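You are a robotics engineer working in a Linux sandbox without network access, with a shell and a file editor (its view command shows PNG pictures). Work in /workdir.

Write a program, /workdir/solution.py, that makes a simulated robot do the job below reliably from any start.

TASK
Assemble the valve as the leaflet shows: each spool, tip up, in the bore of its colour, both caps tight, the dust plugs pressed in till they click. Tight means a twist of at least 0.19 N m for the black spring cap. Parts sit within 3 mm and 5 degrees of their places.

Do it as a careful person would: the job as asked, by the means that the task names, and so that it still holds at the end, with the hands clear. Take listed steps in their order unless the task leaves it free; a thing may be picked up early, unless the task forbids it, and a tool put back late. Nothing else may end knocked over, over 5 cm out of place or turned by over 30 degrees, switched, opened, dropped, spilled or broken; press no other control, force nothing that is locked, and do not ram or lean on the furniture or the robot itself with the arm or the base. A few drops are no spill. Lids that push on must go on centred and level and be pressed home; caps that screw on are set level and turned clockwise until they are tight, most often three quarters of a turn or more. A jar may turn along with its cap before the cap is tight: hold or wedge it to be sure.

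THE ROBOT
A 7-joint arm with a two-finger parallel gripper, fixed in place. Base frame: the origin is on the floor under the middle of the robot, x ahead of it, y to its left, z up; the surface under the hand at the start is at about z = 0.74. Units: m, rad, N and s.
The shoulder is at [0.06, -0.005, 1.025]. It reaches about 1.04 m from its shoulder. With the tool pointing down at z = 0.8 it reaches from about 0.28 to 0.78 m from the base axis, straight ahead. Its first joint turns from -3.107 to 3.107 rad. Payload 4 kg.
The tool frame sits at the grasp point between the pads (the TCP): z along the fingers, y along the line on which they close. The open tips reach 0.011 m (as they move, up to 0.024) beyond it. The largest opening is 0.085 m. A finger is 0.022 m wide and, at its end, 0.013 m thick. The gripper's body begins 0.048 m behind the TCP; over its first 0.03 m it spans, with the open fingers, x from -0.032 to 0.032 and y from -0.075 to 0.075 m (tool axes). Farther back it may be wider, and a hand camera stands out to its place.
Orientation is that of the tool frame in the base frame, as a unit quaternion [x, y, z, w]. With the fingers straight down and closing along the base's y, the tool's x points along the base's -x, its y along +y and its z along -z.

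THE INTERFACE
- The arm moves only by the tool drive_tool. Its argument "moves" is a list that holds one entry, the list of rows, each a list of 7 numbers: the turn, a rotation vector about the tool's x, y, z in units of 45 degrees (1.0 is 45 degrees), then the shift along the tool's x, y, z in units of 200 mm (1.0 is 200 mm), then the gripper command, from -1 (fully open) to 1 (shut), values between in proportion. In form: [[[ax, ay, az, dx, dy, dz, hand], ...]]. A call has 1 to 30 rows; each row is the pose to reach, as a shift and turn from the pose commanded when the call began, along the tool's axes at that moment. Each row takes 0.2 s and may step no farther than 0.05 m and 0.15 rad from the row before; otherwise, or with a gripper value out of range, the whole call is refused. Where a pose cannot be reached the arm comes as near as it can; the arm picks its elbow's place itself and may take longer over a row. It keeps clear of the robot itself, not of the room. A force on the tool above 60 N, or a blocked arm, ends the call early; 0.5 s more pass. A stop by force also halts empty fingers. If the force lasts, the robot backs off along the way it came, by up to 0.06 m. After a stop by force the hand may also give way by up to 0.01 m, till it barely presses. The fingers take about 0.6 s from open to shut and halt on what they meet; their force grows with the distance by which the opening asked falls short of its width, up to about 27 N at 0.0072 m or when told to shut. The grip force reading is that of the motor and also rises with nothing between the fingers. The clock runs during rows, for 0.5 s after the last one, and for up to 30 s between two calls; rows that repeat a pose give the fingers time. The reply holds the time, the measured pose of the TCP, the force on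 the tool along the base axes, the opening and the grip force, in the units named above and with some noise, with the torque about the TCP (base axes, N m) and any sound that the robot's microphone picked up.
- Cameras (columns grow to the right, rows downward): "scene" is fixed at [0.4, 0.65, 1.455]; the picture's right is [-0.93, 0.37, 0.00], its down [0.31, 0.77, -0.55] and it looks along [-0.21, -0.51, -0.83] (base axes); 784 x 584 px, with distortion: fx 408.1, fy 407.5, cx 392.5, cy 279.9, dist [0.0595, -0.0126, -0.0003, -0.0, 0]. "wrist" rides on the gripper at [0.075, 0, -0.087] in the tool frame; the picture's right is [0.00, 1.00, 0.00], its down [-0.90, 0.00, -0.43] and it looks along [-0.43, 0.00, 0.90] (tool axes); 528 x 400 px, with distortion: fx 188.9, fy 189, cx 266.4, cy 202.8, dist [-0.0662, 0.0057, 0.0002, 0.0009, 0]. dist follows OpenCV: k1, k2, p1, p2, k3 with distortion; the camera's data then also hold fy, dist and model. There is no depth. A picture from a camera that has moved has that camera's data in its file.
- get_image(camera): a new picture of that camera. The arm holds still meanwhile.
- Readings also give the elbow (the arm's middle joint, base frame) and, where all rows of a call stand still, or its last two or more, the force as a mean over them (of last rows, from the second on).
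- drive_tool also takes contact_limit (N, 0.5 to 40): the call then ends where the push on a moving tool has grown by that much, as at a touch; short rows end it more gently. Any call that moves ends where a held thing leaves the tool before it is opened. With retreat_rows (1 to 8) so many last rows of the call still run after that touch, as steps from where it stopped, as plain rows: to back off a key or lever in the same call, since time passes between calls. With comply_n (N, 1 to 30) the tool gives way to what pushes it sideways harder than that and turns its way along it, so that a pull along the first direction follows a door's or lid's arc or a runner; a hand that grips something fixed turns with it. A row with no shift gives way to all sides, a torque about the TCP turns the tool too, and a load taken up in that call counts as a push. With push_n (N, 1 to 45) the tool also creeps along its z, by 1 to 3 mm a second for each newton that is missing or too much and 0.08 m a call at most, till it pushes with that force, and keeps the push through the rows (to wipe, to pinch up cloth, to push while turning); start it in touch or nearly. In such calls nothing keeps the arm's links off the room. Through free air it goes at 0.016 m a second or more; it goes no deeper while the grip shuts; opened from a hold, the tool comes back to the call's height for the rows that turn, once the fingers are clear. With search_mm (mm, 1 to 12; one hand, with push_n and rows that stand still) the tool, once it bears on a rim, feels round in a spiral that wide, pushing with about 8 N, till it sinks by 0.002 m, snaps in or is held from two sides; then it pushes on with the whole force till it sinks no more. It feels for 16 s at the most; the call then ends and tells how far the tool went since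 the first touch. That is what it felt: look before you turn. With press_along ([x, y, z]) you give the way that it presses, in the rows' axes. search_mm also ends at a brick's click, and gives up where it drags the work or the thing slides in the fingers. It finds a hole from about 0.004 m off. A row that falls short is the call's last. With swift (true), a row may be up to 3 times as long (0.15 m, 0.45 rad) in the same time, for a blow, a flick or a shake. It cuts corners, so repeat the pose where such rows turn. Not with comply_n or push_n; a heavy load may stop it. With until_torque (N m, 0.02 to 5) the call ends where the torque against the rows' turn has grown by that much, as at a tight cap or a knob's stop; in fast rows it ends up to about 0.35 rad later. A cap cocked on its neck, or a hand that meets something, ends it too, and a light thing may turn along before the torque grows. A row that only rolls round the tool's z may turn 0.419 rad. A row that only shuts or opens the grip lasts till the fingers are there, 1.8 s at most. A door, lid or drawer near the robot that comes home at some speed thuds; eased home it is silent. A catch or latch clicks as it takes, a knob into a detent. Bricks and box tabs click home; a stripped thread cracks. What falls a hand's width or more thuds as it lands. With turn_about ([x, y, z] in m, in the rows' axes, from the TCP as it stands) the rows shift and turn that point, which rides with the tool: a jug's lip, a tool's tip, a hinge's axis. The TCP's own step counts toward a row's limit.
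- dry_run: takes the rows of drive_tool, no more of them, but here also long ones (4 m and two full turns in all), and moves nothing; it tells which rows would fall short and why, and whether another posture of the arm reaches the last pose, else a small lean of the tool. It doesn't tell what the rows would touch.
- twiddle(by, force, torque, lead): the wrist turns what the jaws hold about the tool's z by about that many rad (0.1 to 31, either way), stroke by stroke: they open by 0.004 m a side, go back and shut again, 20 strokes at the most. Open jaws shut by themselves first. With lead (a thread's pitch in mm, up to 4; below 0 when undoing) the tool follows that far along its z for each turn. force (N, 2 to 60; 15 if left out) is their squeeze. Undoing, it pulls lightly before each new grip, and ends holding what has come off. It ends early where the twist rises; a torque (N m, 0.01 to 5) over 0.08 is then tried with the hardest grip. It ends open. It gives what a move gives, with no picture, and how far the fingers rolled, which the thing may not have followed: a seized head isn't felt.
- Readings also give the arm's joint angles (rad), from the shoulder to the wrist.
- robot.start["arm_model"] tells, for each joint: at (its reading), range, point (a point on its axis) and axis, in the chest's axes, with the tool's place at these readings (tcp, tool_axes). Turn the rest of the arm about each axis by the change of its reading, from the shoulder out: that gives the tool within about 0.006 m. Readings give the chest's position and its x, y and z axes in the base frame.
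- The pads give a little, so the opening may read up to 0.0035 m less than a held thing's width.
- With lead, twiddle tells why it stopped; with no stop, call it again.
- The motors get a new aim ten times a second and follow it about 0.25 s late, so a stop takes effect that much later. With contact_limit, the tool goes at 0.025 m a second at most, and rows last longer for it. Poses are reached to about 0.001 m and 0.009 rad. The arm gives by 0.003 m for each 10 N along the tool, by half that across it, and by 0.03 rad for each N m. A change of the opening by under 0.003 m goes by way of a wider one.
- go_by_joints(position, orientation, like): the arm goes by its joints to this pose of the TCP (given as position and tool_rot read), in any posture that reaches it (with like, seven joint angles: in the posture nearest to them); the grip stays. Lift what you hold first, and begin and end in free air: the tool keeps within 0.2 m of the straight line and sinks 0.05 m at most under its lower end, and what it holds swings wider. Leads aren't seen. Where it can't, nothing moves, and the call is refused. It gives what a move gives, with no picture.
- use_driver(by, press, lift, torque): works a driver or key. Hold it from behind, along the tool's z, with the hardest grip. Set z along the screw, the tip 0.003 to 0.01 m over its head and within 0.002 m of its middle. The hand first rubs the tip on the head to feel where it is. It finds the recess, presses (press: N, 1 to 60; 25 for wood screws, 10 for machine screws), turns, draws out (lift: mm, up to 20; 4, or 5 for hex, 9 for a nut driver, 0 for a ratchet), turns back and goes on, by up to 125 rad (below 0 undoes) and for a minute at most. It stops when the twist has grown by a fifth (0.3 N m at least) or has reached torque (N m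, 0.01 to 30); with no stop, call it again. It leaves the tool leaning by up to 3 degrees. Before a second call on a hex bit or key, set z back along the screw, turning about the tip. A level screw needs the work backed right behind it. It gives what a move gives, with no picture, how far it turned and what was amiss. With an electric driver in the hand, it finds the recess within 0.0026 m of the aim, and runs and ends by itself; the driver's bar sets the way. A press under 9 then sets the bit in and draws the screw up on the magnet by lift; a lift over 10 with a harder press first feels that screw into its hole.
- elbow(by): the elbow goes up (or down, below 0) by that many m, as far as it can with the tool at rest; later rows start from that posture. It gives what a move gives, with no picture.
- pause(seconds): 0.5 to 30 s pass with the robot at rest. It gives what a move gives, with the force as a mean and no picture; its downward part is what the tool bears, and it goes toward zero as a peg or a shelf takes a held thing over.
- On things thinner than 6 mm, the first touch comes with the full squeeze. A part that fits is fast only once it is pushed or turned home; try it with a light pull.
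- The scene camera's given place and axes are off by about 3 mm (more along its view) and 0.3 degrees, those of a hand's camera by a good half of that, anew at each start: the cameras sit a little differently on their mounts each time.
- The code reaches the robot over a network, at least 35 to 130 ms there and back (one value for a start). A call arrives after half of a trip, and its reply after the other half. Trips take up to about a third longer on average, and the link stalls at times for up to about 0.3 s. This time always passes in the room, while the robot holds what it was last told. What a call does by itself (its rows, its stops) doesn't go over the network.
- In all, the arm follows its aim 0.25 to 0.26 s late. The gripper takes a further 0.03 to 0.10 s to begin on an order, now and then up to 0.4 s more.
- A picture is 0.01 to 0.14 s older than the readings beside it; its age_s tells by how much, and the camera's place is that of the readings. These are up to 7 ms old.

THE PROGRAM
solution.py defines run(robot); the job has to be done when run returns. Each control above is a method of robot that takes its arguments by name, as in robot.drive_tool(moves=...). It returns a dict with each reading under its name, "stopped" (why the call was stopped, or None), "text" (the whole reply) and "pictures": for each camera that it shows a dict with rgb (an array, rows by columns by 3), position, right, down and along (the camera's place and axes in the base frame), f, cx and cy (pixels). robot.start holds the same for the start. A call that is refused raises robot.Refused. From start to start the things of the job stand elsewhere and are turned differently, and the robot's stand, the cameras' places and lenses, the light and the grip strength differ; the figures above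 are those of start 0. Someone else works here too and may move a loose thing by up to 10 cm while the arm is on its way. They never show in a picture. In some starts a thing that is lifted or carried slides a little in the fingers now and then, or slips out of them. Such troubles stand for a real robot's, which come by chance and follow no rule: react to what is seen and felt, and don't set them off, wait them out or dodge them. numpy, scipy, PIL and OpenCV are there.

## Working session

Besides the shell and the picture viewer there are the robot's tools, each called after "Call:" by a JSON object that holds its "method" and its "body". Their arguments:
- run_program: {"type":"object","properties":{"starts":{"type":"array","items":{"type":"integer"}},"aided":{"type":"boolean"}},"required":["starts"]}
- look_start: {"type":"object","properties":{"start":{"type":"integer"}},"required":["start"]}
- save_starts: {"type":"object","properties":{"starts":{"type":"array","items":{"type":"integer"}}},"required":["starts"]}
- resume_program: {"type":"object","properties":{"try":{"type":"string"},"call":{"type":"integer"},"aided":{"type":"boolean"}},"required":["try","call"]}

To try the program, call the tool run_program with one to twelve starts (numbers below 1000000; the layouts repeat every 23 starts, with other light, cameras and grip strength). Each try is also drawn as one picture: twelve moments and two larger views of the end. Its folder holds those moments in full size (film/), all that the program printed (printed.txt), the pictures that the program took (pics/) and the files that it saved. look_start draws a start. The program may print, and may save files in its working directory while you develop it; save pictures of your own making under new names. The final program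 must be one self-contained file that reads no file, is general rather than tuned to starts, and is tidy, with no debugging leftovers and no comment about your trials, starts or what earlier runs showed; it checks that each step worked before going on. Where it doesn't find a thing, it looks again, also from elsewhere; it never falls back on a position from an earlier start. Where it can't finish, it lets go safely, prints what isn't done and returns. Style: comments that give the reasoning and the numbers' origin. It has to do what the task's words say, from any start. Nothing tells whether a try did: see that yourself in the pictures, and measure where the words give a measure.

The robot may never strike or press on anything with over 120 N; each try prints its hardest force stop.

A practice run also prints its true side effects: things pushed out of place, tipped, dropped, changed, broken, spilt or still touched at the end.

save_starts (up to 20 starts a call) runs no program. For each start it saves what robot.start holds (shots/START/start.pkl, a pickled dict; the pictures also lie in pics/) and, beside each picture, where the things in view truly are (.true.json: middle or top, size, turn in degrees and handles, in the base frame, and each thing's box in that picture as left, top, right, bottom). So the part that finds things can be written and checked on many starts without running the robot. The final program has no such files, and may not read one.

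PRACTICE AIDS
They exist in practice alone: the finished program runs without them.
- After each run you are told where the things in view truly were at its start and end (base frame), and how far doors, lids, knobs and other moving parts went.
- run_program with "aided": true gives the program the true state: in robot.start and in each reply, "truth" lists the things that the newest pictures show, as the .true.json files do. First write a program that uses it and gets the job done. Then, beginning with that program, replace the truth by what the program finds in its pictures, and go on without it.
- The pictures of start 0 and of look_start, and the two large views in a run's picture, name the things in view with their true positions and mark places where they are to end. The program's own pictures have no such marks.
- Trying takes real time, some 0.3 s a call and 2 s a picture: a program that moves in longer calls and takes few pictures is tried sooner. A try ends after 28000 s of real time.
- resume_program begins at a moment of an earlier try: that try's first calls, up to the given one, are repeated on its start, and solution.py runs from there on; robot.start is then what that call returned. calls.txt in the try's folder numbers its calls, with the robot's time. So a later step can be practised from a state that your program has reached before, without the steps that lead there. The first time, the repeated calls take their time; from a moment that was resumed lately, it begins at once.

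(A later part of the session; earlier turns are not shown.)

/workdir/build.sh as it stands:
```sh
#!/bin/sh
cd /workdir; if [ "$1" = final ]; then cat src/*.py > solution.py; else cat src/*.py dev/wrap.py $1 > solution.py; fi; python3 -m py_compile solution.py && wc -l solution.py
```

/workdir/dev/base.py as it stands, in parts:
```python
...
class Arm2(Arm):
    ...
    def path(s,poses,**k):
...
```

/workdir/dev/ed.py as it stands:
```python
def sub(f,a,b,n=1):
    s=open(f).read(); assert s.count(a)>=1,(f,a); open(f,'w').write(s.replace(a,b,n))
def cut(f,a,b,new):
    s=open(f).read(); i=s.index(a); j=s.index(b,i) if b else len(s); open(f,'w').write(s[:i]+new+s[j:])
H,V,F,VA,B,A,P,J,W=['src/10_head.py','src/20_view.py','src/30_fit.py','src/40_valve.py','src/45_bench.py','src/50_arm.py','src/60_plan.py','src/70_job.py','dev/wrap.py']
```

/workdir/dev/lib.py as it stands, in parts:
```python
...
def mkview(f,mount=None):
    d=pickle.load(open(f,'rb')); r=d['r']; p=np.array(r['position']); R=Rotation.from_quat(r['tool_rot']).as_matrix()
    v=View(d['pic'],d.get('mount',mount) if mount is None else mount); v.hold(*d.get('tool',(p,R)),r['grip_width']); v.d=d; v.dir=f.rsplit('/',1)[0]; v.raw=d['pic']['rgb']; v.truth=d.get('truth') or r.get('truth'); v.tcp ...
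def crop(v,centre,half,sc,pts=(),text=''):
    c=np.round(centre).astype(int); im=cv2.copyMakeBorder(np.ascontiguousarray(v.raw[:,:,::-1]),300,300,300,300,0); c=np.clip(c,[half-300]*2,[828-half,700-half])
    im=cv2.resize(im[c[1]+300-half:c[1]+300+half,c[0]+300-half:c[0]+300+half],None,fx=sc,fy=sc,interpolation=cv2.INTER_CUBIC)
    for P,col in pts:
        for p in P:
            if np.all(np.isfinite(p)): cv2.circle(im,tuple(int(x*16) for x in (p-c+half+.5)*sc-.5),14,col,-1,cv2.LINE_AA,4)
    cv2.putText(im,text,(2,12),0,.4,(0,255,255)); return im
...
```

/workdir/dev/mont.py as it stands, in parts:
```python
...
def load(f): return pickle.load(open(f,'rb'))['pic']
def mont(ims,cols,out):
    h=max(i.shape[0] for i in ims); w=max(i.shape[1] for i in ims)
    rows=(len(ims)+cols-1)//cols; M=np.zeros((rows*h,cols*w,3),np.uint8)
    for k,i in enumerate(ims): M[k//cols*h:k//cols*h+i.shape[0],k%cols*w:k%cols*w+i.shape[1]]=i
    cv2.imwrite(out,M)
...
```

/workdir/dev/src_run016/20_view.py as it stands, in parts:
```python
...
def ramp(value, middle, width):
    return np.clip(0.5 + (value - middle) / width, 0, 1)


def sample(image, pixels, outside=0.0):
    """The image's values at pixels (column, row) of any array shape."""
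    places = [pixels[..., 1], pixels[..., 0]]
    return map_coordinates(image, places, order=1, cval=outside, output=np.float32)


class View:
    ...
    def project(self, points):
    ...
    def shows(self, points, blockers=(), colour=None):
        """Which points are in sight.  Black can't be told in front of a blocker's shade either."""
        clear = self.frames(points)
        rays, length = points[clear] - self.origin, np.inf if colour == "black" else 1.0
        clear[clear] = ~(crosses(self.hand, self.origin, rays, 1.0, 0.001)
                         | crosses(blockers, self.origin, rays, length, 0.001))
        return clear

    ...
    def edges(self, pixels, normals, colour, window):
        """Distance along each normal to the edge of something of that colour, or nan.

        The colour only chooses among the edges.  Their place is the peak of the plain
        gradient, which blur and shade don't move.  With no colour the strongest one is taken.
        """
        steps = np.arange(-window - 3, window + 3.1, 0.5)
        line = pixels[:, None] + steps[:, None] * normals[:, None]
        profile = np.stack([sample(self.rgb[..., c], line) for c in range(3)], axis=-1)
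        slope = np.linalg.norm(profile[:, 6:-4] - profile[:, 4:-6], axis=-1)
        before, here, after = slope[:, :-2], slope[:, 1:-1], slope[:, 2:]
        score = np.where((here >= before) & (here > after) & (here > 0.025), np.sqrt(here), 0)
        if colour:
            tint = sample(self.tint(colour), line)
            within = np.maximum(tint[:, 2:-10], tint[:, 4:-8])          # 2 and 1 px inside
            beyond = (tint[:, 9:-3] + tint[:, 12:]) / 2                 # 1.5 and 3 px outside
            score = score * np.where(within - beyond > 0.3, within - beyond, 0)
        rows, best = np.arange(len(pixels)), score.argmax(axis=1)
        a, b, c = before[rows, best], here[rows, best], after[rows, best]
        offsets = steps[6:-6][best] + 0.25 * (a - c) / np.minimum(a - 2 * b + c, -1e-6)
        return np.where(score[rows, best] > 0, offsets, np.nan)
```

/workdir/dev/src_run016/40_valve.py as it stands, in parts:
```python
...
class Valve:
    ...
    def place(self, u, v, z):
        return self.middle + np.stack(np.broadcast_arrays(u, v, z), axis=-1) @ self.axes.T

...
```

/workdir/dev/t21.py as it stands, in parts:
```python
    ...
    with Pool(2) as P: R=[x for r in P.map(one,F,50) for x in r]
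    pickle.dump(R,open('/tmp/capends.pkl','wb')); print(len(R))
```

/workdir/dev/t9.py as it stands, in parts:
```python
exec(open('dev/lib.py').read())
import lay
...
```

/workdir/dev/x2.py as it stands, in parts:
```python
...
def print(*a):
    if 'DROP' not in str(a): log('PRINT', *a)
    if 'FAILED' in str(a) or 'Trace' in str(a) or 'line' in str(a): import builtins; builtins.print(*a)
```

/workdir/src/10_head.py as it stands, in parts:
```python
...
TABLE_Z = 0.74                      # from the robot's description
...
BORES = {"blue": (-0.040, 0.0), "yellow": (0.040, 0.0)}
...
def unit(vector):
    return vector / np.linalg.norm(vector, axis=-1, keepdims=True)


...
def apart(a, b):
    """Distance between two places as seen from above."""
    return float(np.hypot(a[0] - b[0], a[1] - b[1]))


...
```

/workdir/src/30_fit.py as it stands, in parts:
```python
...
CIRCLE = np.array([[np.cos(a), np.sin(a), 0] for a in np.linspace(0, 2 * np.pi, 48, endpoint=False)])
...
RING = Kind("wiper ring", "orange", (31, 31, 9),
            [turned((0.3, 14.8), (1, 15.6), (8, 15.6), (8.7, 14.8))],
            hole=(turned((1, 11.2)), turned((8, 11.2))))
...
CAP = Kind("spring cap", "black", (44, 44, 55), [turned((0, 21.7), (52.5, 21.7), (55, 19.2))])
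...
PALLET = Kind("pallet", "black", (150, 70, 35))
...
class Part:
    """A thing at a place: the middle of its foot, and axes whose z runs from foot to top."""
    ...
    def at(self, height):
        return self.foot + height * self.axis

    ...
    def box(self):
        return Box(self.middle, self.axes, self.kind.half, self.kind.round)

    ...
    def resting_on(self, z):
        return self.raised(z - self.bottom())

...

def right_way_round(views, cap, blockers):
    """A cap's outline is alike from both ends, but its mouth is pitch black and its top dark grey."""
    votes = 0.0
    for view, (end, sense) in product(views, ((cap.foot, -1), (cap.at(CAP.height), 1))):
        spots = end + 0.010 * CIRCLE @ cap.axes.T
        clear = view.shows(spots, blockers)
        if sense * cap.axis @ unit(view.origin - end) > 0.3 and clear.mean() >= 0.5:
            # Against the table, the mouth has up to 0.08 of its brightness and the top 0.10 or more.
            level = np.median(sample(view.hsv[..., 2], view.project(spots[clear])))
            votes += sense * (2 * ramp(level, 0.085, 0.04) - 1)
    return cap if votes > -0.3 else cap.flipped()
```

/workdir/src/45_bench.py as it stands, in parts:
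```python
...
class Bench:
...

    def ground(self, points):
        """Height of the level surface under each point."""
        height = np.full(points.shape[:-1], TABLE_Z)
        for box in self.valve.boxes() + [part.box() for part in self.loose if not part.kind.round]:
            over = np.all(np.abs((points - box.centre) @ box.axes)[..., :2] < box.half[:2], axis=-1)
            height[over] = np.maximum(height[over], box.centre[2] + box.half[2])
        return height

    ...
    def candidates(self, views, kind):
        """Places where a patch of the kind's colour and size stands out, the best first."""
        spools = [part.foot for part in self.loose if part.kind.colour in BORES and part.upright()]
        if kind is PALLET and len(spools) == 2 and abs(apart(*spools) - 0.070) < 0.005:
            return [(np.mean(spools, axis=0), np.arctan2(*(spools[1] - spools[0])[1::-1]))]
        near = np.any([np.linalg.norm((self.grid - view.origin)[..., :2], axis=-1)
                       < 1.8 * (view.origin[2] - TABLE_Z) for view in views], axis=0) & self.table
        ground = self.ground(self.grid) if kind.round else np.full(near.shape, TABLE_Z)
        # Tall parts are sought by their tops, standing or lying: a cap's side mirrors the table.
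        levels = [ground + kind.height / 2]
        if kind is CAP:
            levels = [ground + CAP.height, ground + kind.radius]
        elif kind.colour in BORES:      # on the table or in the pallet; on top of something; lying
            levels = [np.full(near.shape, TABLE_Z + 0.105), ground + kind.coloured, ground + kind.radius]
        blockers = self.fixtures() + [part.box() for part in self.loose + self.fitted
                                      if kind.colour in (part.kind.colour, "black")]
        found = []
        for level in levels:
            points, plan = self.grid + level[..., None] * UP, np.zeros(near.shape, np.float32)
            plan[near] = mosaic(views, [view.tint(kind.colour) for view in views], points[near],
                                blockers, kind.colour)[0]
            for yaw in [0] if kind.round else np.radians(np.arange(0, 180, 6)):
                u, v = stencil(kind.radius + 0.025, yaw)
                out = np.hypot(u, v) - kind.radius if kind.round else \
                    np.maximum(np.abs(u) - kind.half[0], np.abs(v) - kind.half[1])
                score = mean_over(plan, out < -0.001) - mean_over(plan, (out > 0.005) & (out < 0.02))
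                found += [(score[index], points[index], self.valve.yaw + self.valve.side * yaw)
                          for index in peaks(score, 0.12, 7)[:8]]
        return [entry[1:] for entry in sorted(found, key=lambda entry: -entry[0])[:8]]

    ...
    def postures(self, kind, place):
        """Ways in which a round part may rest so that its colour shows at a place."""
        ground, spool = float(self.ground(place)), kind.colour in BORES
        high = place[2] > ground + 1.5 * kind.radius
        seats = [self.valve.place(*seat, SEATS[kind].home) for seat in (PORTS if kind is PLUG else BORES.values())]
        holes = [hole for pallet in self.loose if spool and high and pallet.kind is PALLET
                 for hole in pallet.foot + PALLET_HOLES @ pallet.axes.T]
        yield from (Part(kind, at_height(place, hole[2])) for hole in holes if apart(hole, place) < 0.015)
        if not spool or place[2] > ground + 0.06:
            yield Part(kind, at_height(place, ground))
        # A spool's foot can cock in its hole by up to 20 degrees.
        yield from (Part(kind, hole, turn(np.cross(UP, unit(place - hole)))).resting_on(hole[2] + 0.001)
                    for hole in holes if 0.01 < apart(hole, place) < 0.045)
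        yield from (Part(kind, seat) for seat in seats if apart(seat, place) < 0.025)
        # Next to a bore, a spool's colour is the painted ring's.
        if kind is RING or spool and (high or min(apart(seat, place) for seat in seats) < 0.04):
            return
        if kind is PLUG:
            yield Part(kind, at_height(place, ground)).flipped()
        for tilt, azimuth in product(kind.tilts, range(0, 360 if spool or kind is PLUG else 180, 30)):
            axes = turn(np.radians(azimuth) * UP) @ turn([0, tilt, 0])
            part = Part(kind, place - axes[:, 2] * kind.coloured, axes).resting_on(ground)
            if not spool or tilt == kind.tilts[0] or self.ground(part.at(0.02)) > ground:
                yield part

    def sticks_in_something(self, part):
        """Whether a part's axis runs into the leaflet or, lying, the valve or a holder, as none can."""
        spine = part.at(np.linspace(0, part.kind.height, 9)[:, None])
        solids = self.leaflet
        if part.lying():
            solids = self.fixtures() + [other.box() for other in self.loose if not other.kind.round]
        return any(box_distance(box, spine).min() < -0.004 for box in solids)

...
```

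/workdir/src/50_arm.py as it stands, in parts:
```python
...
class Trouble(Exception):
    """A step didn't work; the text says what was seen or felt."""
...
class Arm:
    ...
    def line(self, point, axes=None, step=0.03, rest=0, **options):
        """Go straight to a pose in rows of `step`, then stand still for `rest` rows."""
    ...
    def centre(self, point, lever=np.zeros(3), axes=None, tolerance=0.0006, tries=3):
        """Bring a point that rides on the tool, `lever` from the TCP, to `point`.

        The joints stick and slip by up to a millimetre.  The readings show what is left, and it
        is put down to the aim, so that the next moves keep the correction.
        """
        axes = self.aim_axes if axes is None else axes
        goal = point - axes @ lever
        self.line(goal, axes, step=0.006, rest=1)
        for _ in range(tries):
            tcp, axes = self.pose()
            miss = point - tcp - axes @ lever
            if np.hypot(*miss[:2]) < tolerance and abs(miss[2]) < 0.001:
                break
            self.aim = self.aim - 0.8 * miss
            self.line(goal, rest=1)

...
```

View /workdir/view/m.png

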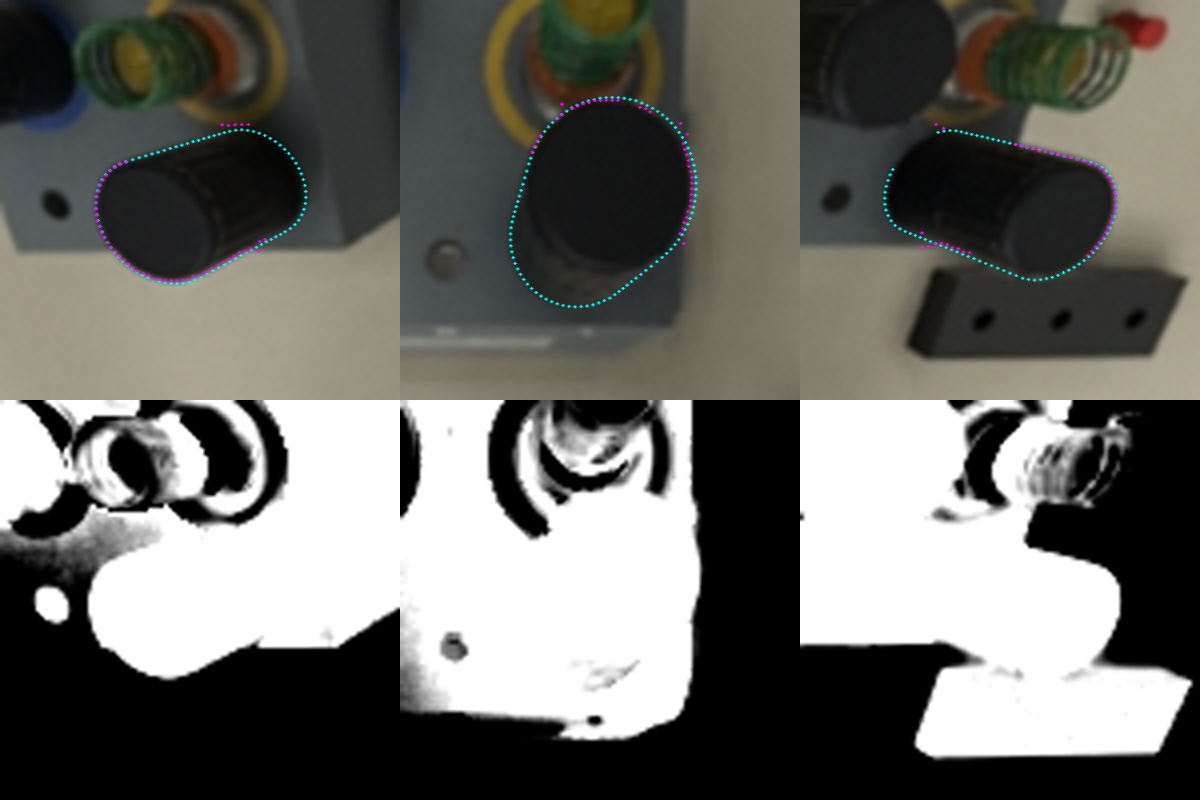

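```bash
cd /workdir && cat > /tmp/t.py <<'EOF'
import pickle,numpy as np
np.set_printoptions(suppress=True,precision=3,linewidth=200)
R=pickle.load(open('/tmp/capends.pkl','rb'))
import cv2,sys
sys.path.insert(0,'dev')
exec(open('dev/lib.py').read())
np.set_printoptions(suppress=True,precision=3,linewidth=200)
ly=[r for r in R if r[1]>10]
print(len(ly))
ly.sort(key=lambda r:np.nan_to_num(r[6][1]))
ims=[]
for i,r in enumerate(ly[:96]):
    v=mkview(r[0]); h=int(np.clip(189*.03/r[5],12,60)); 
    v.raw=(np.clip(v.rgb*2.5,0,1)**.7*255).astype(np.uint8)
    im=crop(v,v.project(r[7]),h,1); im=cv2.resize(im,(110,110),interpolation=cv2.INTER_CUBIC)
    L=r[6]; cv2.putText(im,f'{i} {L[1]:.3f}',(1,11),0,.4,(0,0,255)); cv2.putText(im,f'{np.nanmax(L[3:])/(L[1]+.01):.1f} f{r[4]:.1f}',(1,106),0,.4,(0,0,255)); ims.append(im)
mont(ims,14,'view/m.png')
up=np.array([r[6] for r in R if r[1]<=10]); print(np.nanpercentile(up,[0,5,50,95,100],axis=0)); print(np.nanpercentile(np.nanmax(up[:,3:5],axis=1)/(up[:,1]+.01),[0,5,50,95,100]))
EOF
python3 /tmp/t.py 2>&1 | grep -v Warn; head -c 900 dev/t6.py; echo; head -c 1500 dev/t9.py
```

```text
  L=r[6]; cv2.putText(im,f'{i} {L[1]:.3f}',(1,11),0,.4,(0,0,255)); cv2.putText(im,f'{np.nanmax(L[3:])/(L[1]+.01):.1f} f{r[4]:.1f}',(1,106),0,.4,(0,0,255)); ims.append(im)
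  up=np.array([r[6] for r in R if r[1]<=10]); print(np.nanpercentile(up,[0,5,50,95,100],axis=0)); print(np.nanpercentile(np.nanmax(up[:,3:5],axis=1)/(up[:,1]+.01),[0,5,50,95,100]))
94
[[0.124 0.128 0.125 0.128 0.124 0.134]
 [0.144 0.145 0.145 0.144 0.157 0.19 ]
 [0.213 0.213 0.212 0.21  0.225 0.331]
 [0.367 0.365 0.362 0.361 0.359 0.606]
 [0.429 0.43  0.428 0.414 0.497 0.829]]
[0.864 0.916 0.98  1.287 1.95 ]
exec(open('dev/lib.py').read())
from multiprocessing import Pool
C=pickle.load(open('dev/cal012.pkl','rb'))
def one(s):
    d,mid,yaw,m,T=C[s]; V=[mkview(f,m) for f in sorted(glob.glob(d+'/00*.pkl'))]; b=Bench(Valve(mid,yaw)); t=time.time(); b.chart(V); t1=time.time(); b.search(V); t2=time.time()
    lf=[t for t in T if t['name']=='leaflet'][0]; o=f'{s} t {t1-t:.1f} {t2-t1:.1f} '
    if b.leaflet:
        L=b.leaflet[0]; foot=L.centre-L.axes@[0,.0575,L.half[2]]; A=turn(np.radians(lf['yaw'])*UP); o+=f"leaf {((foot-lf['centre'])@A+[0,.0965,0])[:2]*1e3} {np.degrees(np.arctan2(L.axes[1,0],L.axes[0,0]))-lf['yaw']:.1f} "
    o+=' MISSING %s'%[k.name for k in STOCK if b.missing(k)>0] if any(b.missing(k)>0 for k in STOCK) else ''
    for p in b.loose:
        t=min(T,key=lambda t:apart(t['centre'],p.middle)); e=np.linalg.norm(np.array(t['centre'])-p.middle)*1e3
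        o+=f" {p.kind.name[-4:]} {
exec(open('dev/lib.py').read())
import lay
KN={'red':PLUG,'ora':RING,'gre':SPRING,'bla':CAP,'blu':SPOOLS['blue'],'yel':SPOOLS['yellow'],'dus':RACK,'gra':PALLET}
C=pickle.load(open('dev/cal012.pkl','rb'))

for L in (map(int,sys.argv[1:]) if sys.argv[1:] else range(23)):
    if L in C: _,mid,yaw,_,T=C[L]
    else:
        _,b,y=lay.V[L]; mid=(b+y)/2; yaw=np.round(np.arctan2(*(y-b)[::-1])/(np.pi/4))*np.pi/4; T=lay.things(L)
    b=Bench(Valve(mid,yaw)); o=''; t0=time.time()
    for t in T:
        k=KN.get(t['name'][:3])
        if k and t['tilt']<5 and all(apart(p.foot,t['centre'])>.003 for p in b.loose): b.loose.append(Part(k,[*t['centre'][:2],t['foot_top_z'][0]],turn(np.radians(t['yaw'])*UP)))
        if t['name']=='leaflet':
            R=turn(np.radians(t['yaw'])*UP); b.leaflet=[span_box((-0.22,-0.005,0),(0.22,0.12,.328),at_height(t['centre'],.74)+R@[0,-.0925,0],R@turn([-np.arctan2(*LEAFLET[1:]),0,0]))]
    for k in (SPOOLS['blue'],SPOOLS['yellow'],RING,SPRING,CAP,PLUG):
        for p in [p for p in b.loose if p.kind is k]:
            g=plan_grip(p,b.obstacles(p),[]); b.loose.remove(p)
            if g is None: o+=f' {k.name}: NONE r={apart(p.foot,SHOULDER):.3f}'
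            elif g.lean or g.room<.006: o+=f' | {k.name} r{apart(p.foot,SHOULDER):.2f} lean{np.degrees(g.lean):.0f} sw{np.degrees(swing(g.point,g.heading)):.0f} room{g.room*1e3:.1f}'
            if k.colour in BORES: b.fitted.append(Part(k,b.valve.place(*BORES[k.colour],.761)))
    print(L,'%.0fs'%(time.time()-t0),
```

View /workdir/view/m.png

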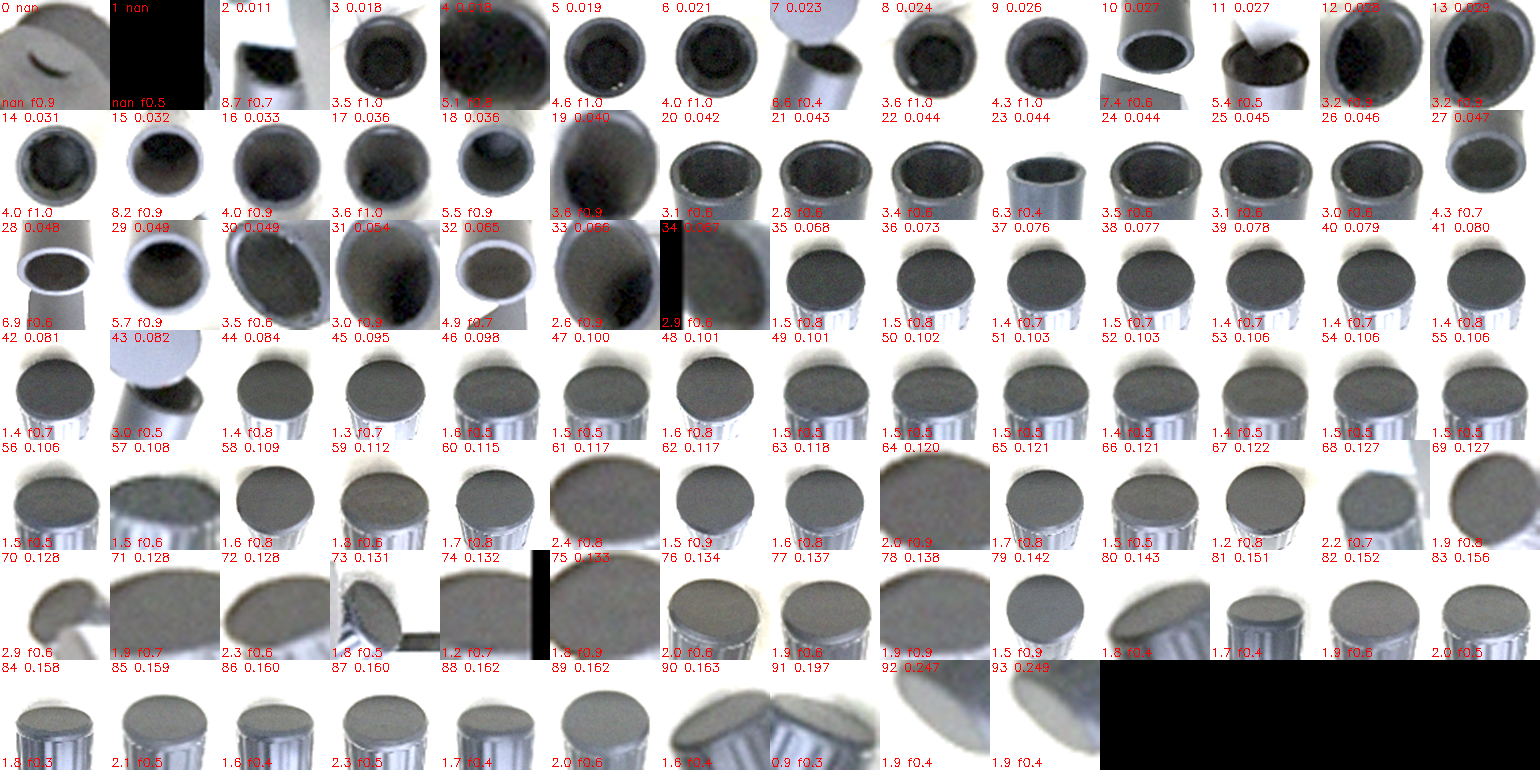

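```bash
cd /workdir && cat > /tmp/t.py <<'EOF'
import pickle,numpy as np
np.set_printoptions(suppress=True,precision=2,linewidth=200)
R=pickle.load(open('/tmp/capends.pkl','rb'))
ly=[r for r in R if r[1]>10]
ly.sort(key=lambda r:np.nan_to_num(r[6][1]))
L=np.array([r[6] for r in ly]); mouth=np.zeros(len(L),bool); mouth[2:35]=True; mouth[43]=True
up=np.array([r[6] for r in R if r[1]<=10])
for k in (3,4,5):
    r=L[:,k]/L[:,1]; print(k,'mouth',np.sort(r[mouth])[:8],'top',np.sort(np.nan_to_num(r[~mouth]))[-8:],'up',np.sort(np.nan_to_num(up[:,k]/up[:,1]))[-5:])
EOF
python3 /tmp/t.py
```

```text
3 mouth [1.41 1.46 1.48 1.51 1.52 1.58 1.7  1.71] top [1.04 1.04 1.05 1.05 1.05 1.09 1.31 1.81] up [1.05 1.05 1.06 1.09 1.37]
4 mouth [1.72 1.96 2.36 2.38 2.43 2.51 2.52 2.54] top [1.19 1.2  1.33 1.34 1.36 1.37 1.9  2.17] up [1.59 1.65 1.68 1.68 2.03]
5 mouth [2.94 3.38 3.38 3.51 3.6  3.68 3.8  3.83] top [2.15 2.17 2.2  2.32 2.42 2.43 2.56 3.14] up [2.93 3.16 3.22 3.24 3.46]
```

```bash
cd /workdir && python3 dev/t6.py > /tmp/t6_before.txt 2>&1; cat > /tmp/e.py <<'EOF'
exec(open('/workdir/dev/ed.py').read())
cut(F, '''def right_way_round''', '''    return cap if votes''', '''def right_way_round(views, cap, blockers):
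    """A cap's outline is alike from both ends, but its mouth is dark inside a lighter rim."""
    votes = 0.0
    for view, (end, sense) in product(views, ((cap.foot, -1), (cap.at(CAP.height), 1))):
        circles = np.array([end + radius * CIRCLE @ cap.axes.T for radius in (0.008, 0.016)])
        clear = view.shows(circles[0], blockers) & view.shows(circles[1], blockers)
        if sense * cap.axis @ unit(view.origin - end) > 0.3 and clear.mean() >= 0.5:
            # A mouth has under 0.09 of the table's brightness, and its rim 1.4 times as much or
            # more.  A top in shade is as dark, but even within a tenth.
            inside, rim = np.median(sample(view.hsv[..., 2], view.project(circles[:, clear])), axis=1)
            mouth = min(ramp(-inside, -0.105, 0.03), ramp(rim / max(inside, 0.001), 1.25, 0.2))
            votes += sense * (1 - 2 * mouth)
''')
sub(V, '''            score = score * np.where(within''', '''            if colour == "black":       # the valve's paint in shade passes for black, but is twice as bright
                level = profile.max(axis=-1) + 0.02
                beyond = beyond * ramp(-level[:, 9:-3] / level[:, 2:-10], -1.6, 0.4)
            score = score * np.where(within''')
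sub(B, '''    def ground(self, points):
        """Height of the level surface under each point."""''', '''    def ground(self, points, within=0.0):
        """Height of the highest level surface under each point, or `within` a distance of it."""''')
sub(B, '''< box.half[:2], axis=-1)''', '''< box.half[:2] + within, axis=-1)''')
sub(B, '''        elif kind.colour in BORES:      # on the table or in the pallet; on top of something; lying
            levels = [np.full(near.shape, TABLE_Z + 0.105), ground + kind.coloured, ground + kind.radius]
''', '''        elif kind.colour in BORES:      # on the table or in the pallet; on something; lying; jutting out
            levels = [np.full(near.shape, TABLE_Z + 0.105), ground + kind.coloured, ground + kind.radius,
                      self.ground(self.grid, 0.045) + kind.radius]
''')
cut(B, '''        high = place[2] > ground''', '''        seats = [''', '')
sub(B, '''        holes = [hole for pallet in self.loose if spool and high and pallet.kind is PALLET
''', '''        holes = [hole for pallet in self.loose if spool and place[2] > ground + 0.03 and pallet.kind is PALLET
''')
sub(B, '''        if kind is RING or spool and (high or min(apart(seat, place) for seat in seats) < 0.04):''',
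 '''        if kind is RING or spool and min(apart(seat, place) for seat in seats) < 0.04:''')
cut(B, '''            part = Part(kind, place - axes[:, 2] * kind.coloured, axes).resting_on(ground)''', '''    def sticks_in''', '''            part = Part(kind, place - axes[:, 2] * kind.coloured, axes)
            propped = spool and tilt != kind.tilts[0]
            part = part.resting_on(ground if propped else float(self.ground(part.middle)))
            if not spool or abs(part.at(kind.coloured)[2] - place[2]) < 0.012 and (
                    not propped or self.ground(part.at(0.02)) > ground):
                yield part

''')
EOF
python3 /tmp/e.py && python3 dev/t17.py 25:77:18,19,20:yellow 25:86:70,71,72:cap 21:25:9,10,11:blue | cut -c1-150; python3 dev/t6.py > /tmp/t6_after.txt 2>&1; paste -d'\n' /tmp/t6_before.txt /tmp/t6_after.txt | cut -c1-260
```

```text
25:77:18,19,20:yellow truth [([0.378, 0.625, 0.786], 90, 24.0)]
  cand [396.91 581.8  786.  ] yellow spool mid[378.52 624.56 786.  ] tilt90 az-66 m0.79 s3.00 2.3s
  cand [435.12 526.67 845.  ] yellow spool mid[428.35 536.78 790.  ] tilt0 az103 m0.33 s2.35 2.4s
  cand [430.88 535.15 835.35] yellow spool mid[428.27 536.75 790.  ] tilt0 az96 m0.34 s2.35 2.5s
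  cand [369.33 588.15 845.  ] yellow spool mid[361.93 586.63 825.  ] tilt0 az-158 m0.21 s1.00 2.6s
25:86:70,71,72:cap truth [([0.438, 0.408, 0.852], 0, -147.0), ([0.416, 0.501, 0.853], 0, 58.0)]
  cand [435.8  414.42 880.  ] spring cap mid[437.77 408.59 852.5 ] tilt0 az-117 m0.79 s2.69 1.3s
  cand [590.84 -20.39 795.  ] spring cap mid[588.84 -38.86 767.5 ] tilt0 az-125 m0.13 s0.83 1.7s
  cand [777.51 -11.82 795.  ] spring cap mid[776.89 -25.01 761.7 ] tilt90 az-177 m0.24 s1.00 2.0s
  cand [718.14 -71.24 795.  ] spring cap mid[ 731.31 -101.64  761.7 ] tilt90 az77 m0.26 s1.00 2.3s
21:25:9,10,11:blue truth [([0.296, 0.637, 0.778], 126, -22.0)]
  cand [279.55 600.27 751.  ] blue spool mid[296.18 636.69 777.4 ] tilt125 az-116 m0.68 s3.00 7.1s
  cand [279.55 600.27 751.  ] blue spool mid[296.18 636.69 777.4 ] tilt125 az-116 m0.68 s3.00 12.4s
  cand [500.33 447.77 920.35] blue spool mid[494.44 441.51 875.  ] tilt0 az-55 m0.21 s1.49 12.5s
  cand [432.37 515.58 836.  ] blue spool mid[415.12 498.38 811.  ] tilt0 az61 m0.10 s3.00 12.6s
0 t 1.3 7.4 leaf [5.35 5.27] 0.5  pool 0.94 pool 0.88 llet 0.91 rack 0.99 ring 0.83 ring 0.79 ring 0.97 ring 0.95 plug 1.00 plug 0.99 plug 0.98  cap 0.99  cap 0.80
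0 t 1.3 9.0 leaf [5.35 5.27] 0.5  pool 0.94 pool 0.88 llet 0.94 rack 1.00 ring 0.83 ring 0.79 ring 0.97 ring 0.95 plug 1.00 plug 0.99 plug 0.98  cap 0.99  cap 0.90
1 t 1.6 8.6 leaf [-4.96  4.32] 0.0  pool 0.90 pool 0.85 llet 0.90 rack 0.98 ring 0.68 ring 0.62 ring 0.96 ring 0.74 plug 1.00 plug 0.99 plug 0.96  cap 1.00  cap 0.98
1 t 1.5 9.4 leaf [-4.96  4.32] 0.0  pool 0.90 pool 0.85 llet 0.90 rack 0.98 ring 0.68 ring 0.62 ring 0.96 ring 0.74 plug 1.00 plug 0.99 plug 0.96  cap 0.99  cap 0.98
2 t 1.4 7.8 leaf [-3.19  2.  ] -0.5  pool 0.93 pool 0.91 llet 0.89 rack 0.99 ring 0.90 ring 0.87 ring 0.97 ring 0.96 plug 1.00 plug 1.00 plug 0.98  cap 0.98  cap 0.98
2 t 1.2 7.4 leaf [-3.19  2.  ] -0.5  pool 0.93 pool 0.91 llet 0.90 rack 0.99 ring 0.90 ring 0.87 ring 0.97 ring 0.96 plug 1.00 plug 1.00 plug 0.98  cap 0.98  cap 0.97
3 t 1.6 15.6 leaf [-9.53  6.6 ] 0.0  pool 0.83 pool 0.91 llet 0.79 rack 0.96 ring 0.71 ring 0.66 ring 0.88 ring 0.76 plug 1.00 plug 0.99 plug 0.97  cap 1.00  cap 0.99
3 t 1.4 12.3 leaf [-9.53  6.6 ] 0.0  pool 0.83 pool 0.91 llet 0.79 rack 0.96 ring 0.71 ring 0.66 ring 0.88 ring 0.76 plug 1.00 plug 0.99 plug 0.97  cap 1.00  cap 0.99
4 t 1.8 15.4 leaf [3.25 6.26] -0.5  pool 0.91 pool 0.92 llet 0.74 rack 0.96 ring 0.90 ring 0.87 ring 0.95 ring 0.92 plug 1.00 plug 1.00 plug 0.99  cap 1.00  cap 0.92
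4 t 1.5 9.9 leaf [3.25 6.26] -0.5  pool 0.91 pool 0.92 llet 0.75 rack 0.97 ring 0.90 ring 0.87 ring 0.95 ring 0.92 plug 1.00 plug 1.00 plug 0.99  cap 1.00  cap 0.96
5 t 1.7 9.0 leaf [-0.83  5.35] 1.0  pool 0.90 pool 0.94 llet 0.86 rack 0.99 ring 0.83 ring 0.78 ring 0.98 ring 0.95 plug 1.00 plug 1.00 plug 1.00  cap 0.96  cap 0.91
5 t 1.3 10.3 leaf [-0.83  5.35] 1.0  pool 0.90 pool 0.94 llet 0.95 rack 0.99 ring 0.83 ring 0.78 ring 0.98 ring 0.95 plug 1.00 plug 1.00 plug 1.00  cap 0.96  cap 0.93
6 t 2.2 12.7 leaf [-15.27   3.7 ] 0.0  pool 0.91 pool 0.93 llet 0.91 rack 0.98 ring 0.84 ring 0.78 ring 0.94 ring 0.91 plug 1.00 plug 1.00 plug 0.96  cap 0.99  cap 0.89
6 t 1.4 10.7 leaf [-15.27   3.7 ] 0.0  pool 0.91 pool 0.93 llet 0.94 rack 0.98 ring 0.84 ring 0.78 ring 0.94 ring 0.91 plug 1.00 plug 1.00 plug 0.96  cap 1.00  cap 0.91
7 t 1.4 10.2 leaf [-4.09  6.58] 0.5  pool 0.88 pool 0.95 llet 0.78 rack 0.99 ring 0.85 ring 0.65 ring 0.91 ring 0.87 plug 1.00 plug 0.99 plug 0.99  cap 1.00  cap 0.97
7 t 1.6 12.6 leaf [-4.09  6.58] 0.5  pool 0.88 pool 0.95 llet 0.84 rack 0.99 ring 0.85 ring 0.65 ring 0.91 ring 0.87 plug 1.00 plug 0.99 plug 0.99  cap 1.00  cap 0.98
8 t 1.4 11.3 leaf [-3.65  3.1 ] 0.0  pool 0.86 pool 0.89 llet 0.87 rack 0.99 ring 0.82 ring 0.79 ring 0.90 ring 0.90 plug 1.00 plug 1.00 plug 1.00  cap 0.99  cap 0.92
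8 t 1.3 19.5 leaf [-3.65  3.1 ] 0.0  pool 0.86 pool 0.89 llet 0.88 rack 0.99 ring 0.82 ring 0.79 ring 0.90 ring 0.90 plug 1.00 plug 1.00 plug 1.00  cap 0.99  cap 0.92
9 t 1.3 11.7 leaf [-0.98  5.27] 0.5  pool 0.87 pool 0.91 llet 0.89 rack 0.99 ring 0.80 ring 0.70 ring 0.91 ring 0.90 plug 1.00 plug 0.99 plug 0.98  cap 0.98  cap 0.93
9 t 1.4 11.8 leaf [-0.98  5.27] 0.5  pool 0.87 pool 0.91 llet 0.89 rack 0.99 ring 0.80 ring 0.70 ring 0.91 ring 0.90 plug 1.00 plug 0.99 plug 0.98  cap 0.98  cap 0.98
10 t 1.4 6.8 leaf [5.52 4.62] -1.0  pool 0.89 pool 0.90 llet 0.80 rack 0.99 ring 0.89 ring 0.85 ring 0.94 ring 0.93 plug 1.00 plug 1.00 plug 1.00  cap 0.99  cap 0.97
10 t 1.7 9.7 leaf [5.52 4.62] -1.0  pool 0.89 pool 0.90 llet 0.85 rack 0.99 ring 0.89 ring 0.85 ring 0.94 ring 0.93 plug 1.00 plug 1.00 plug 1.00  cap 0.99  cap 0.98
11 t 1.3 18.8 leaf [-8.82  2.16] 1.0  pool 0.88 pool 0.93 llet 0.72 rack 0.95 ring 0.83 ring 0.82 ring 0.97 ring 0.88 plug 0.99 plug 0.99 plug 0.98[e1.0 seen4.0 tilt 99 red dust]  cap 0.99  cap 0.96
11 t 1.6 19.6 leaf [-8.82  2.16] 1.0  pool 0.88 pool 0.93 llet 0.78 rack 0.95 ring 0.83 ring 0.82 ring 0.97 ring 0.88 plug 0.99 plug 0.99 plug 0.98[e1.0 seen4.0 tilt 99 red dust]  cap 0.99  cap 0.97
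14 t 1.4 10.4 leaf [0.6  3.57] 0.0  pool 0.83 pool 0.88 llet 0.74 rack 0.91 ring 0.83 ring 0.78 ring 0.95 ring 0.94 plug 0.99 plug 0.98 plug 0.96  cap 0.99  cap 0.92
14 t 1.3 6.9 leaf [0.6  3.57] 0.0  pool 0.83 pool 0.88 llet 0.79 rack 0.93 ring 0.83 ring 0.78 ring 0.95 ring 0.94 plug 0.99 plug 0.98 plug 0.96  cap 0.99  cap 0.96
16 t 1.6 11.7 leaf [5.23 4.  ] -0.0  pool 0.85 pool 0.88 llet 0.68 rack 0.92 ring 0.95 ring 0.85 ring 0.98 ring 0.91 plug 1.00 plug 1.00 plug 1.00  cap 0.99  cap 0.93
16 t 1.3 10.7 leaf [5.23 4.  ] -0.0  pool 0.85 pool 0.88 llet 0.80 rack 0.94 ring 0.95 ring 0.85 ring 0.98 ring 0.91 plug 1.00 plug 1.00 plug 1.00  cap 0.99  cap 0.94
18 t 1.5 18.2 leaf [-13.37   4.71] 1.0  pool 0.77 pool 0.88 llet 0.77 rack 0.89 ring 0.84 ring 0.67 ring 0.93 ring 0.90 plug 0.99 plug 0.98 plug 0.90  cap 0.94  cap 0.72
18 t 1.4 19.3 leaf [-13.37   4.71] 1.0  pool 0.77 pool 0.88 llet 0.80 rack 0.92 ring 0.84 ring 0.67 ring 0.93 ring 0.90 plug 0.99 plug 0.98 plug 0.90  cap 0.95  cap 0.83
```

```bash
cd /workdir && cat > /tmp/e.py <<'EOF'
exec(open('/workdir/dev/ed.py').read())
sub(A, '''        self.line(goal, axes, step=0.006, rest=1)
        for _ in range(tries):
''', '''        if not self.line(goal, axes, step=0.006, rest=1, contact_limit=12) and "force" in str(self.reply["stopped"]):
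            raise Trouble("something is in the hand's way")
        for _ in range(tries):
''')
EOF
python3 /tmp/e.py && ./build.sh && (nohup python3 dev/t18.py 16 17 21 25 > /tmp/t18_after.txt 2>&1 &)
```

```text
1724 solution.py
```

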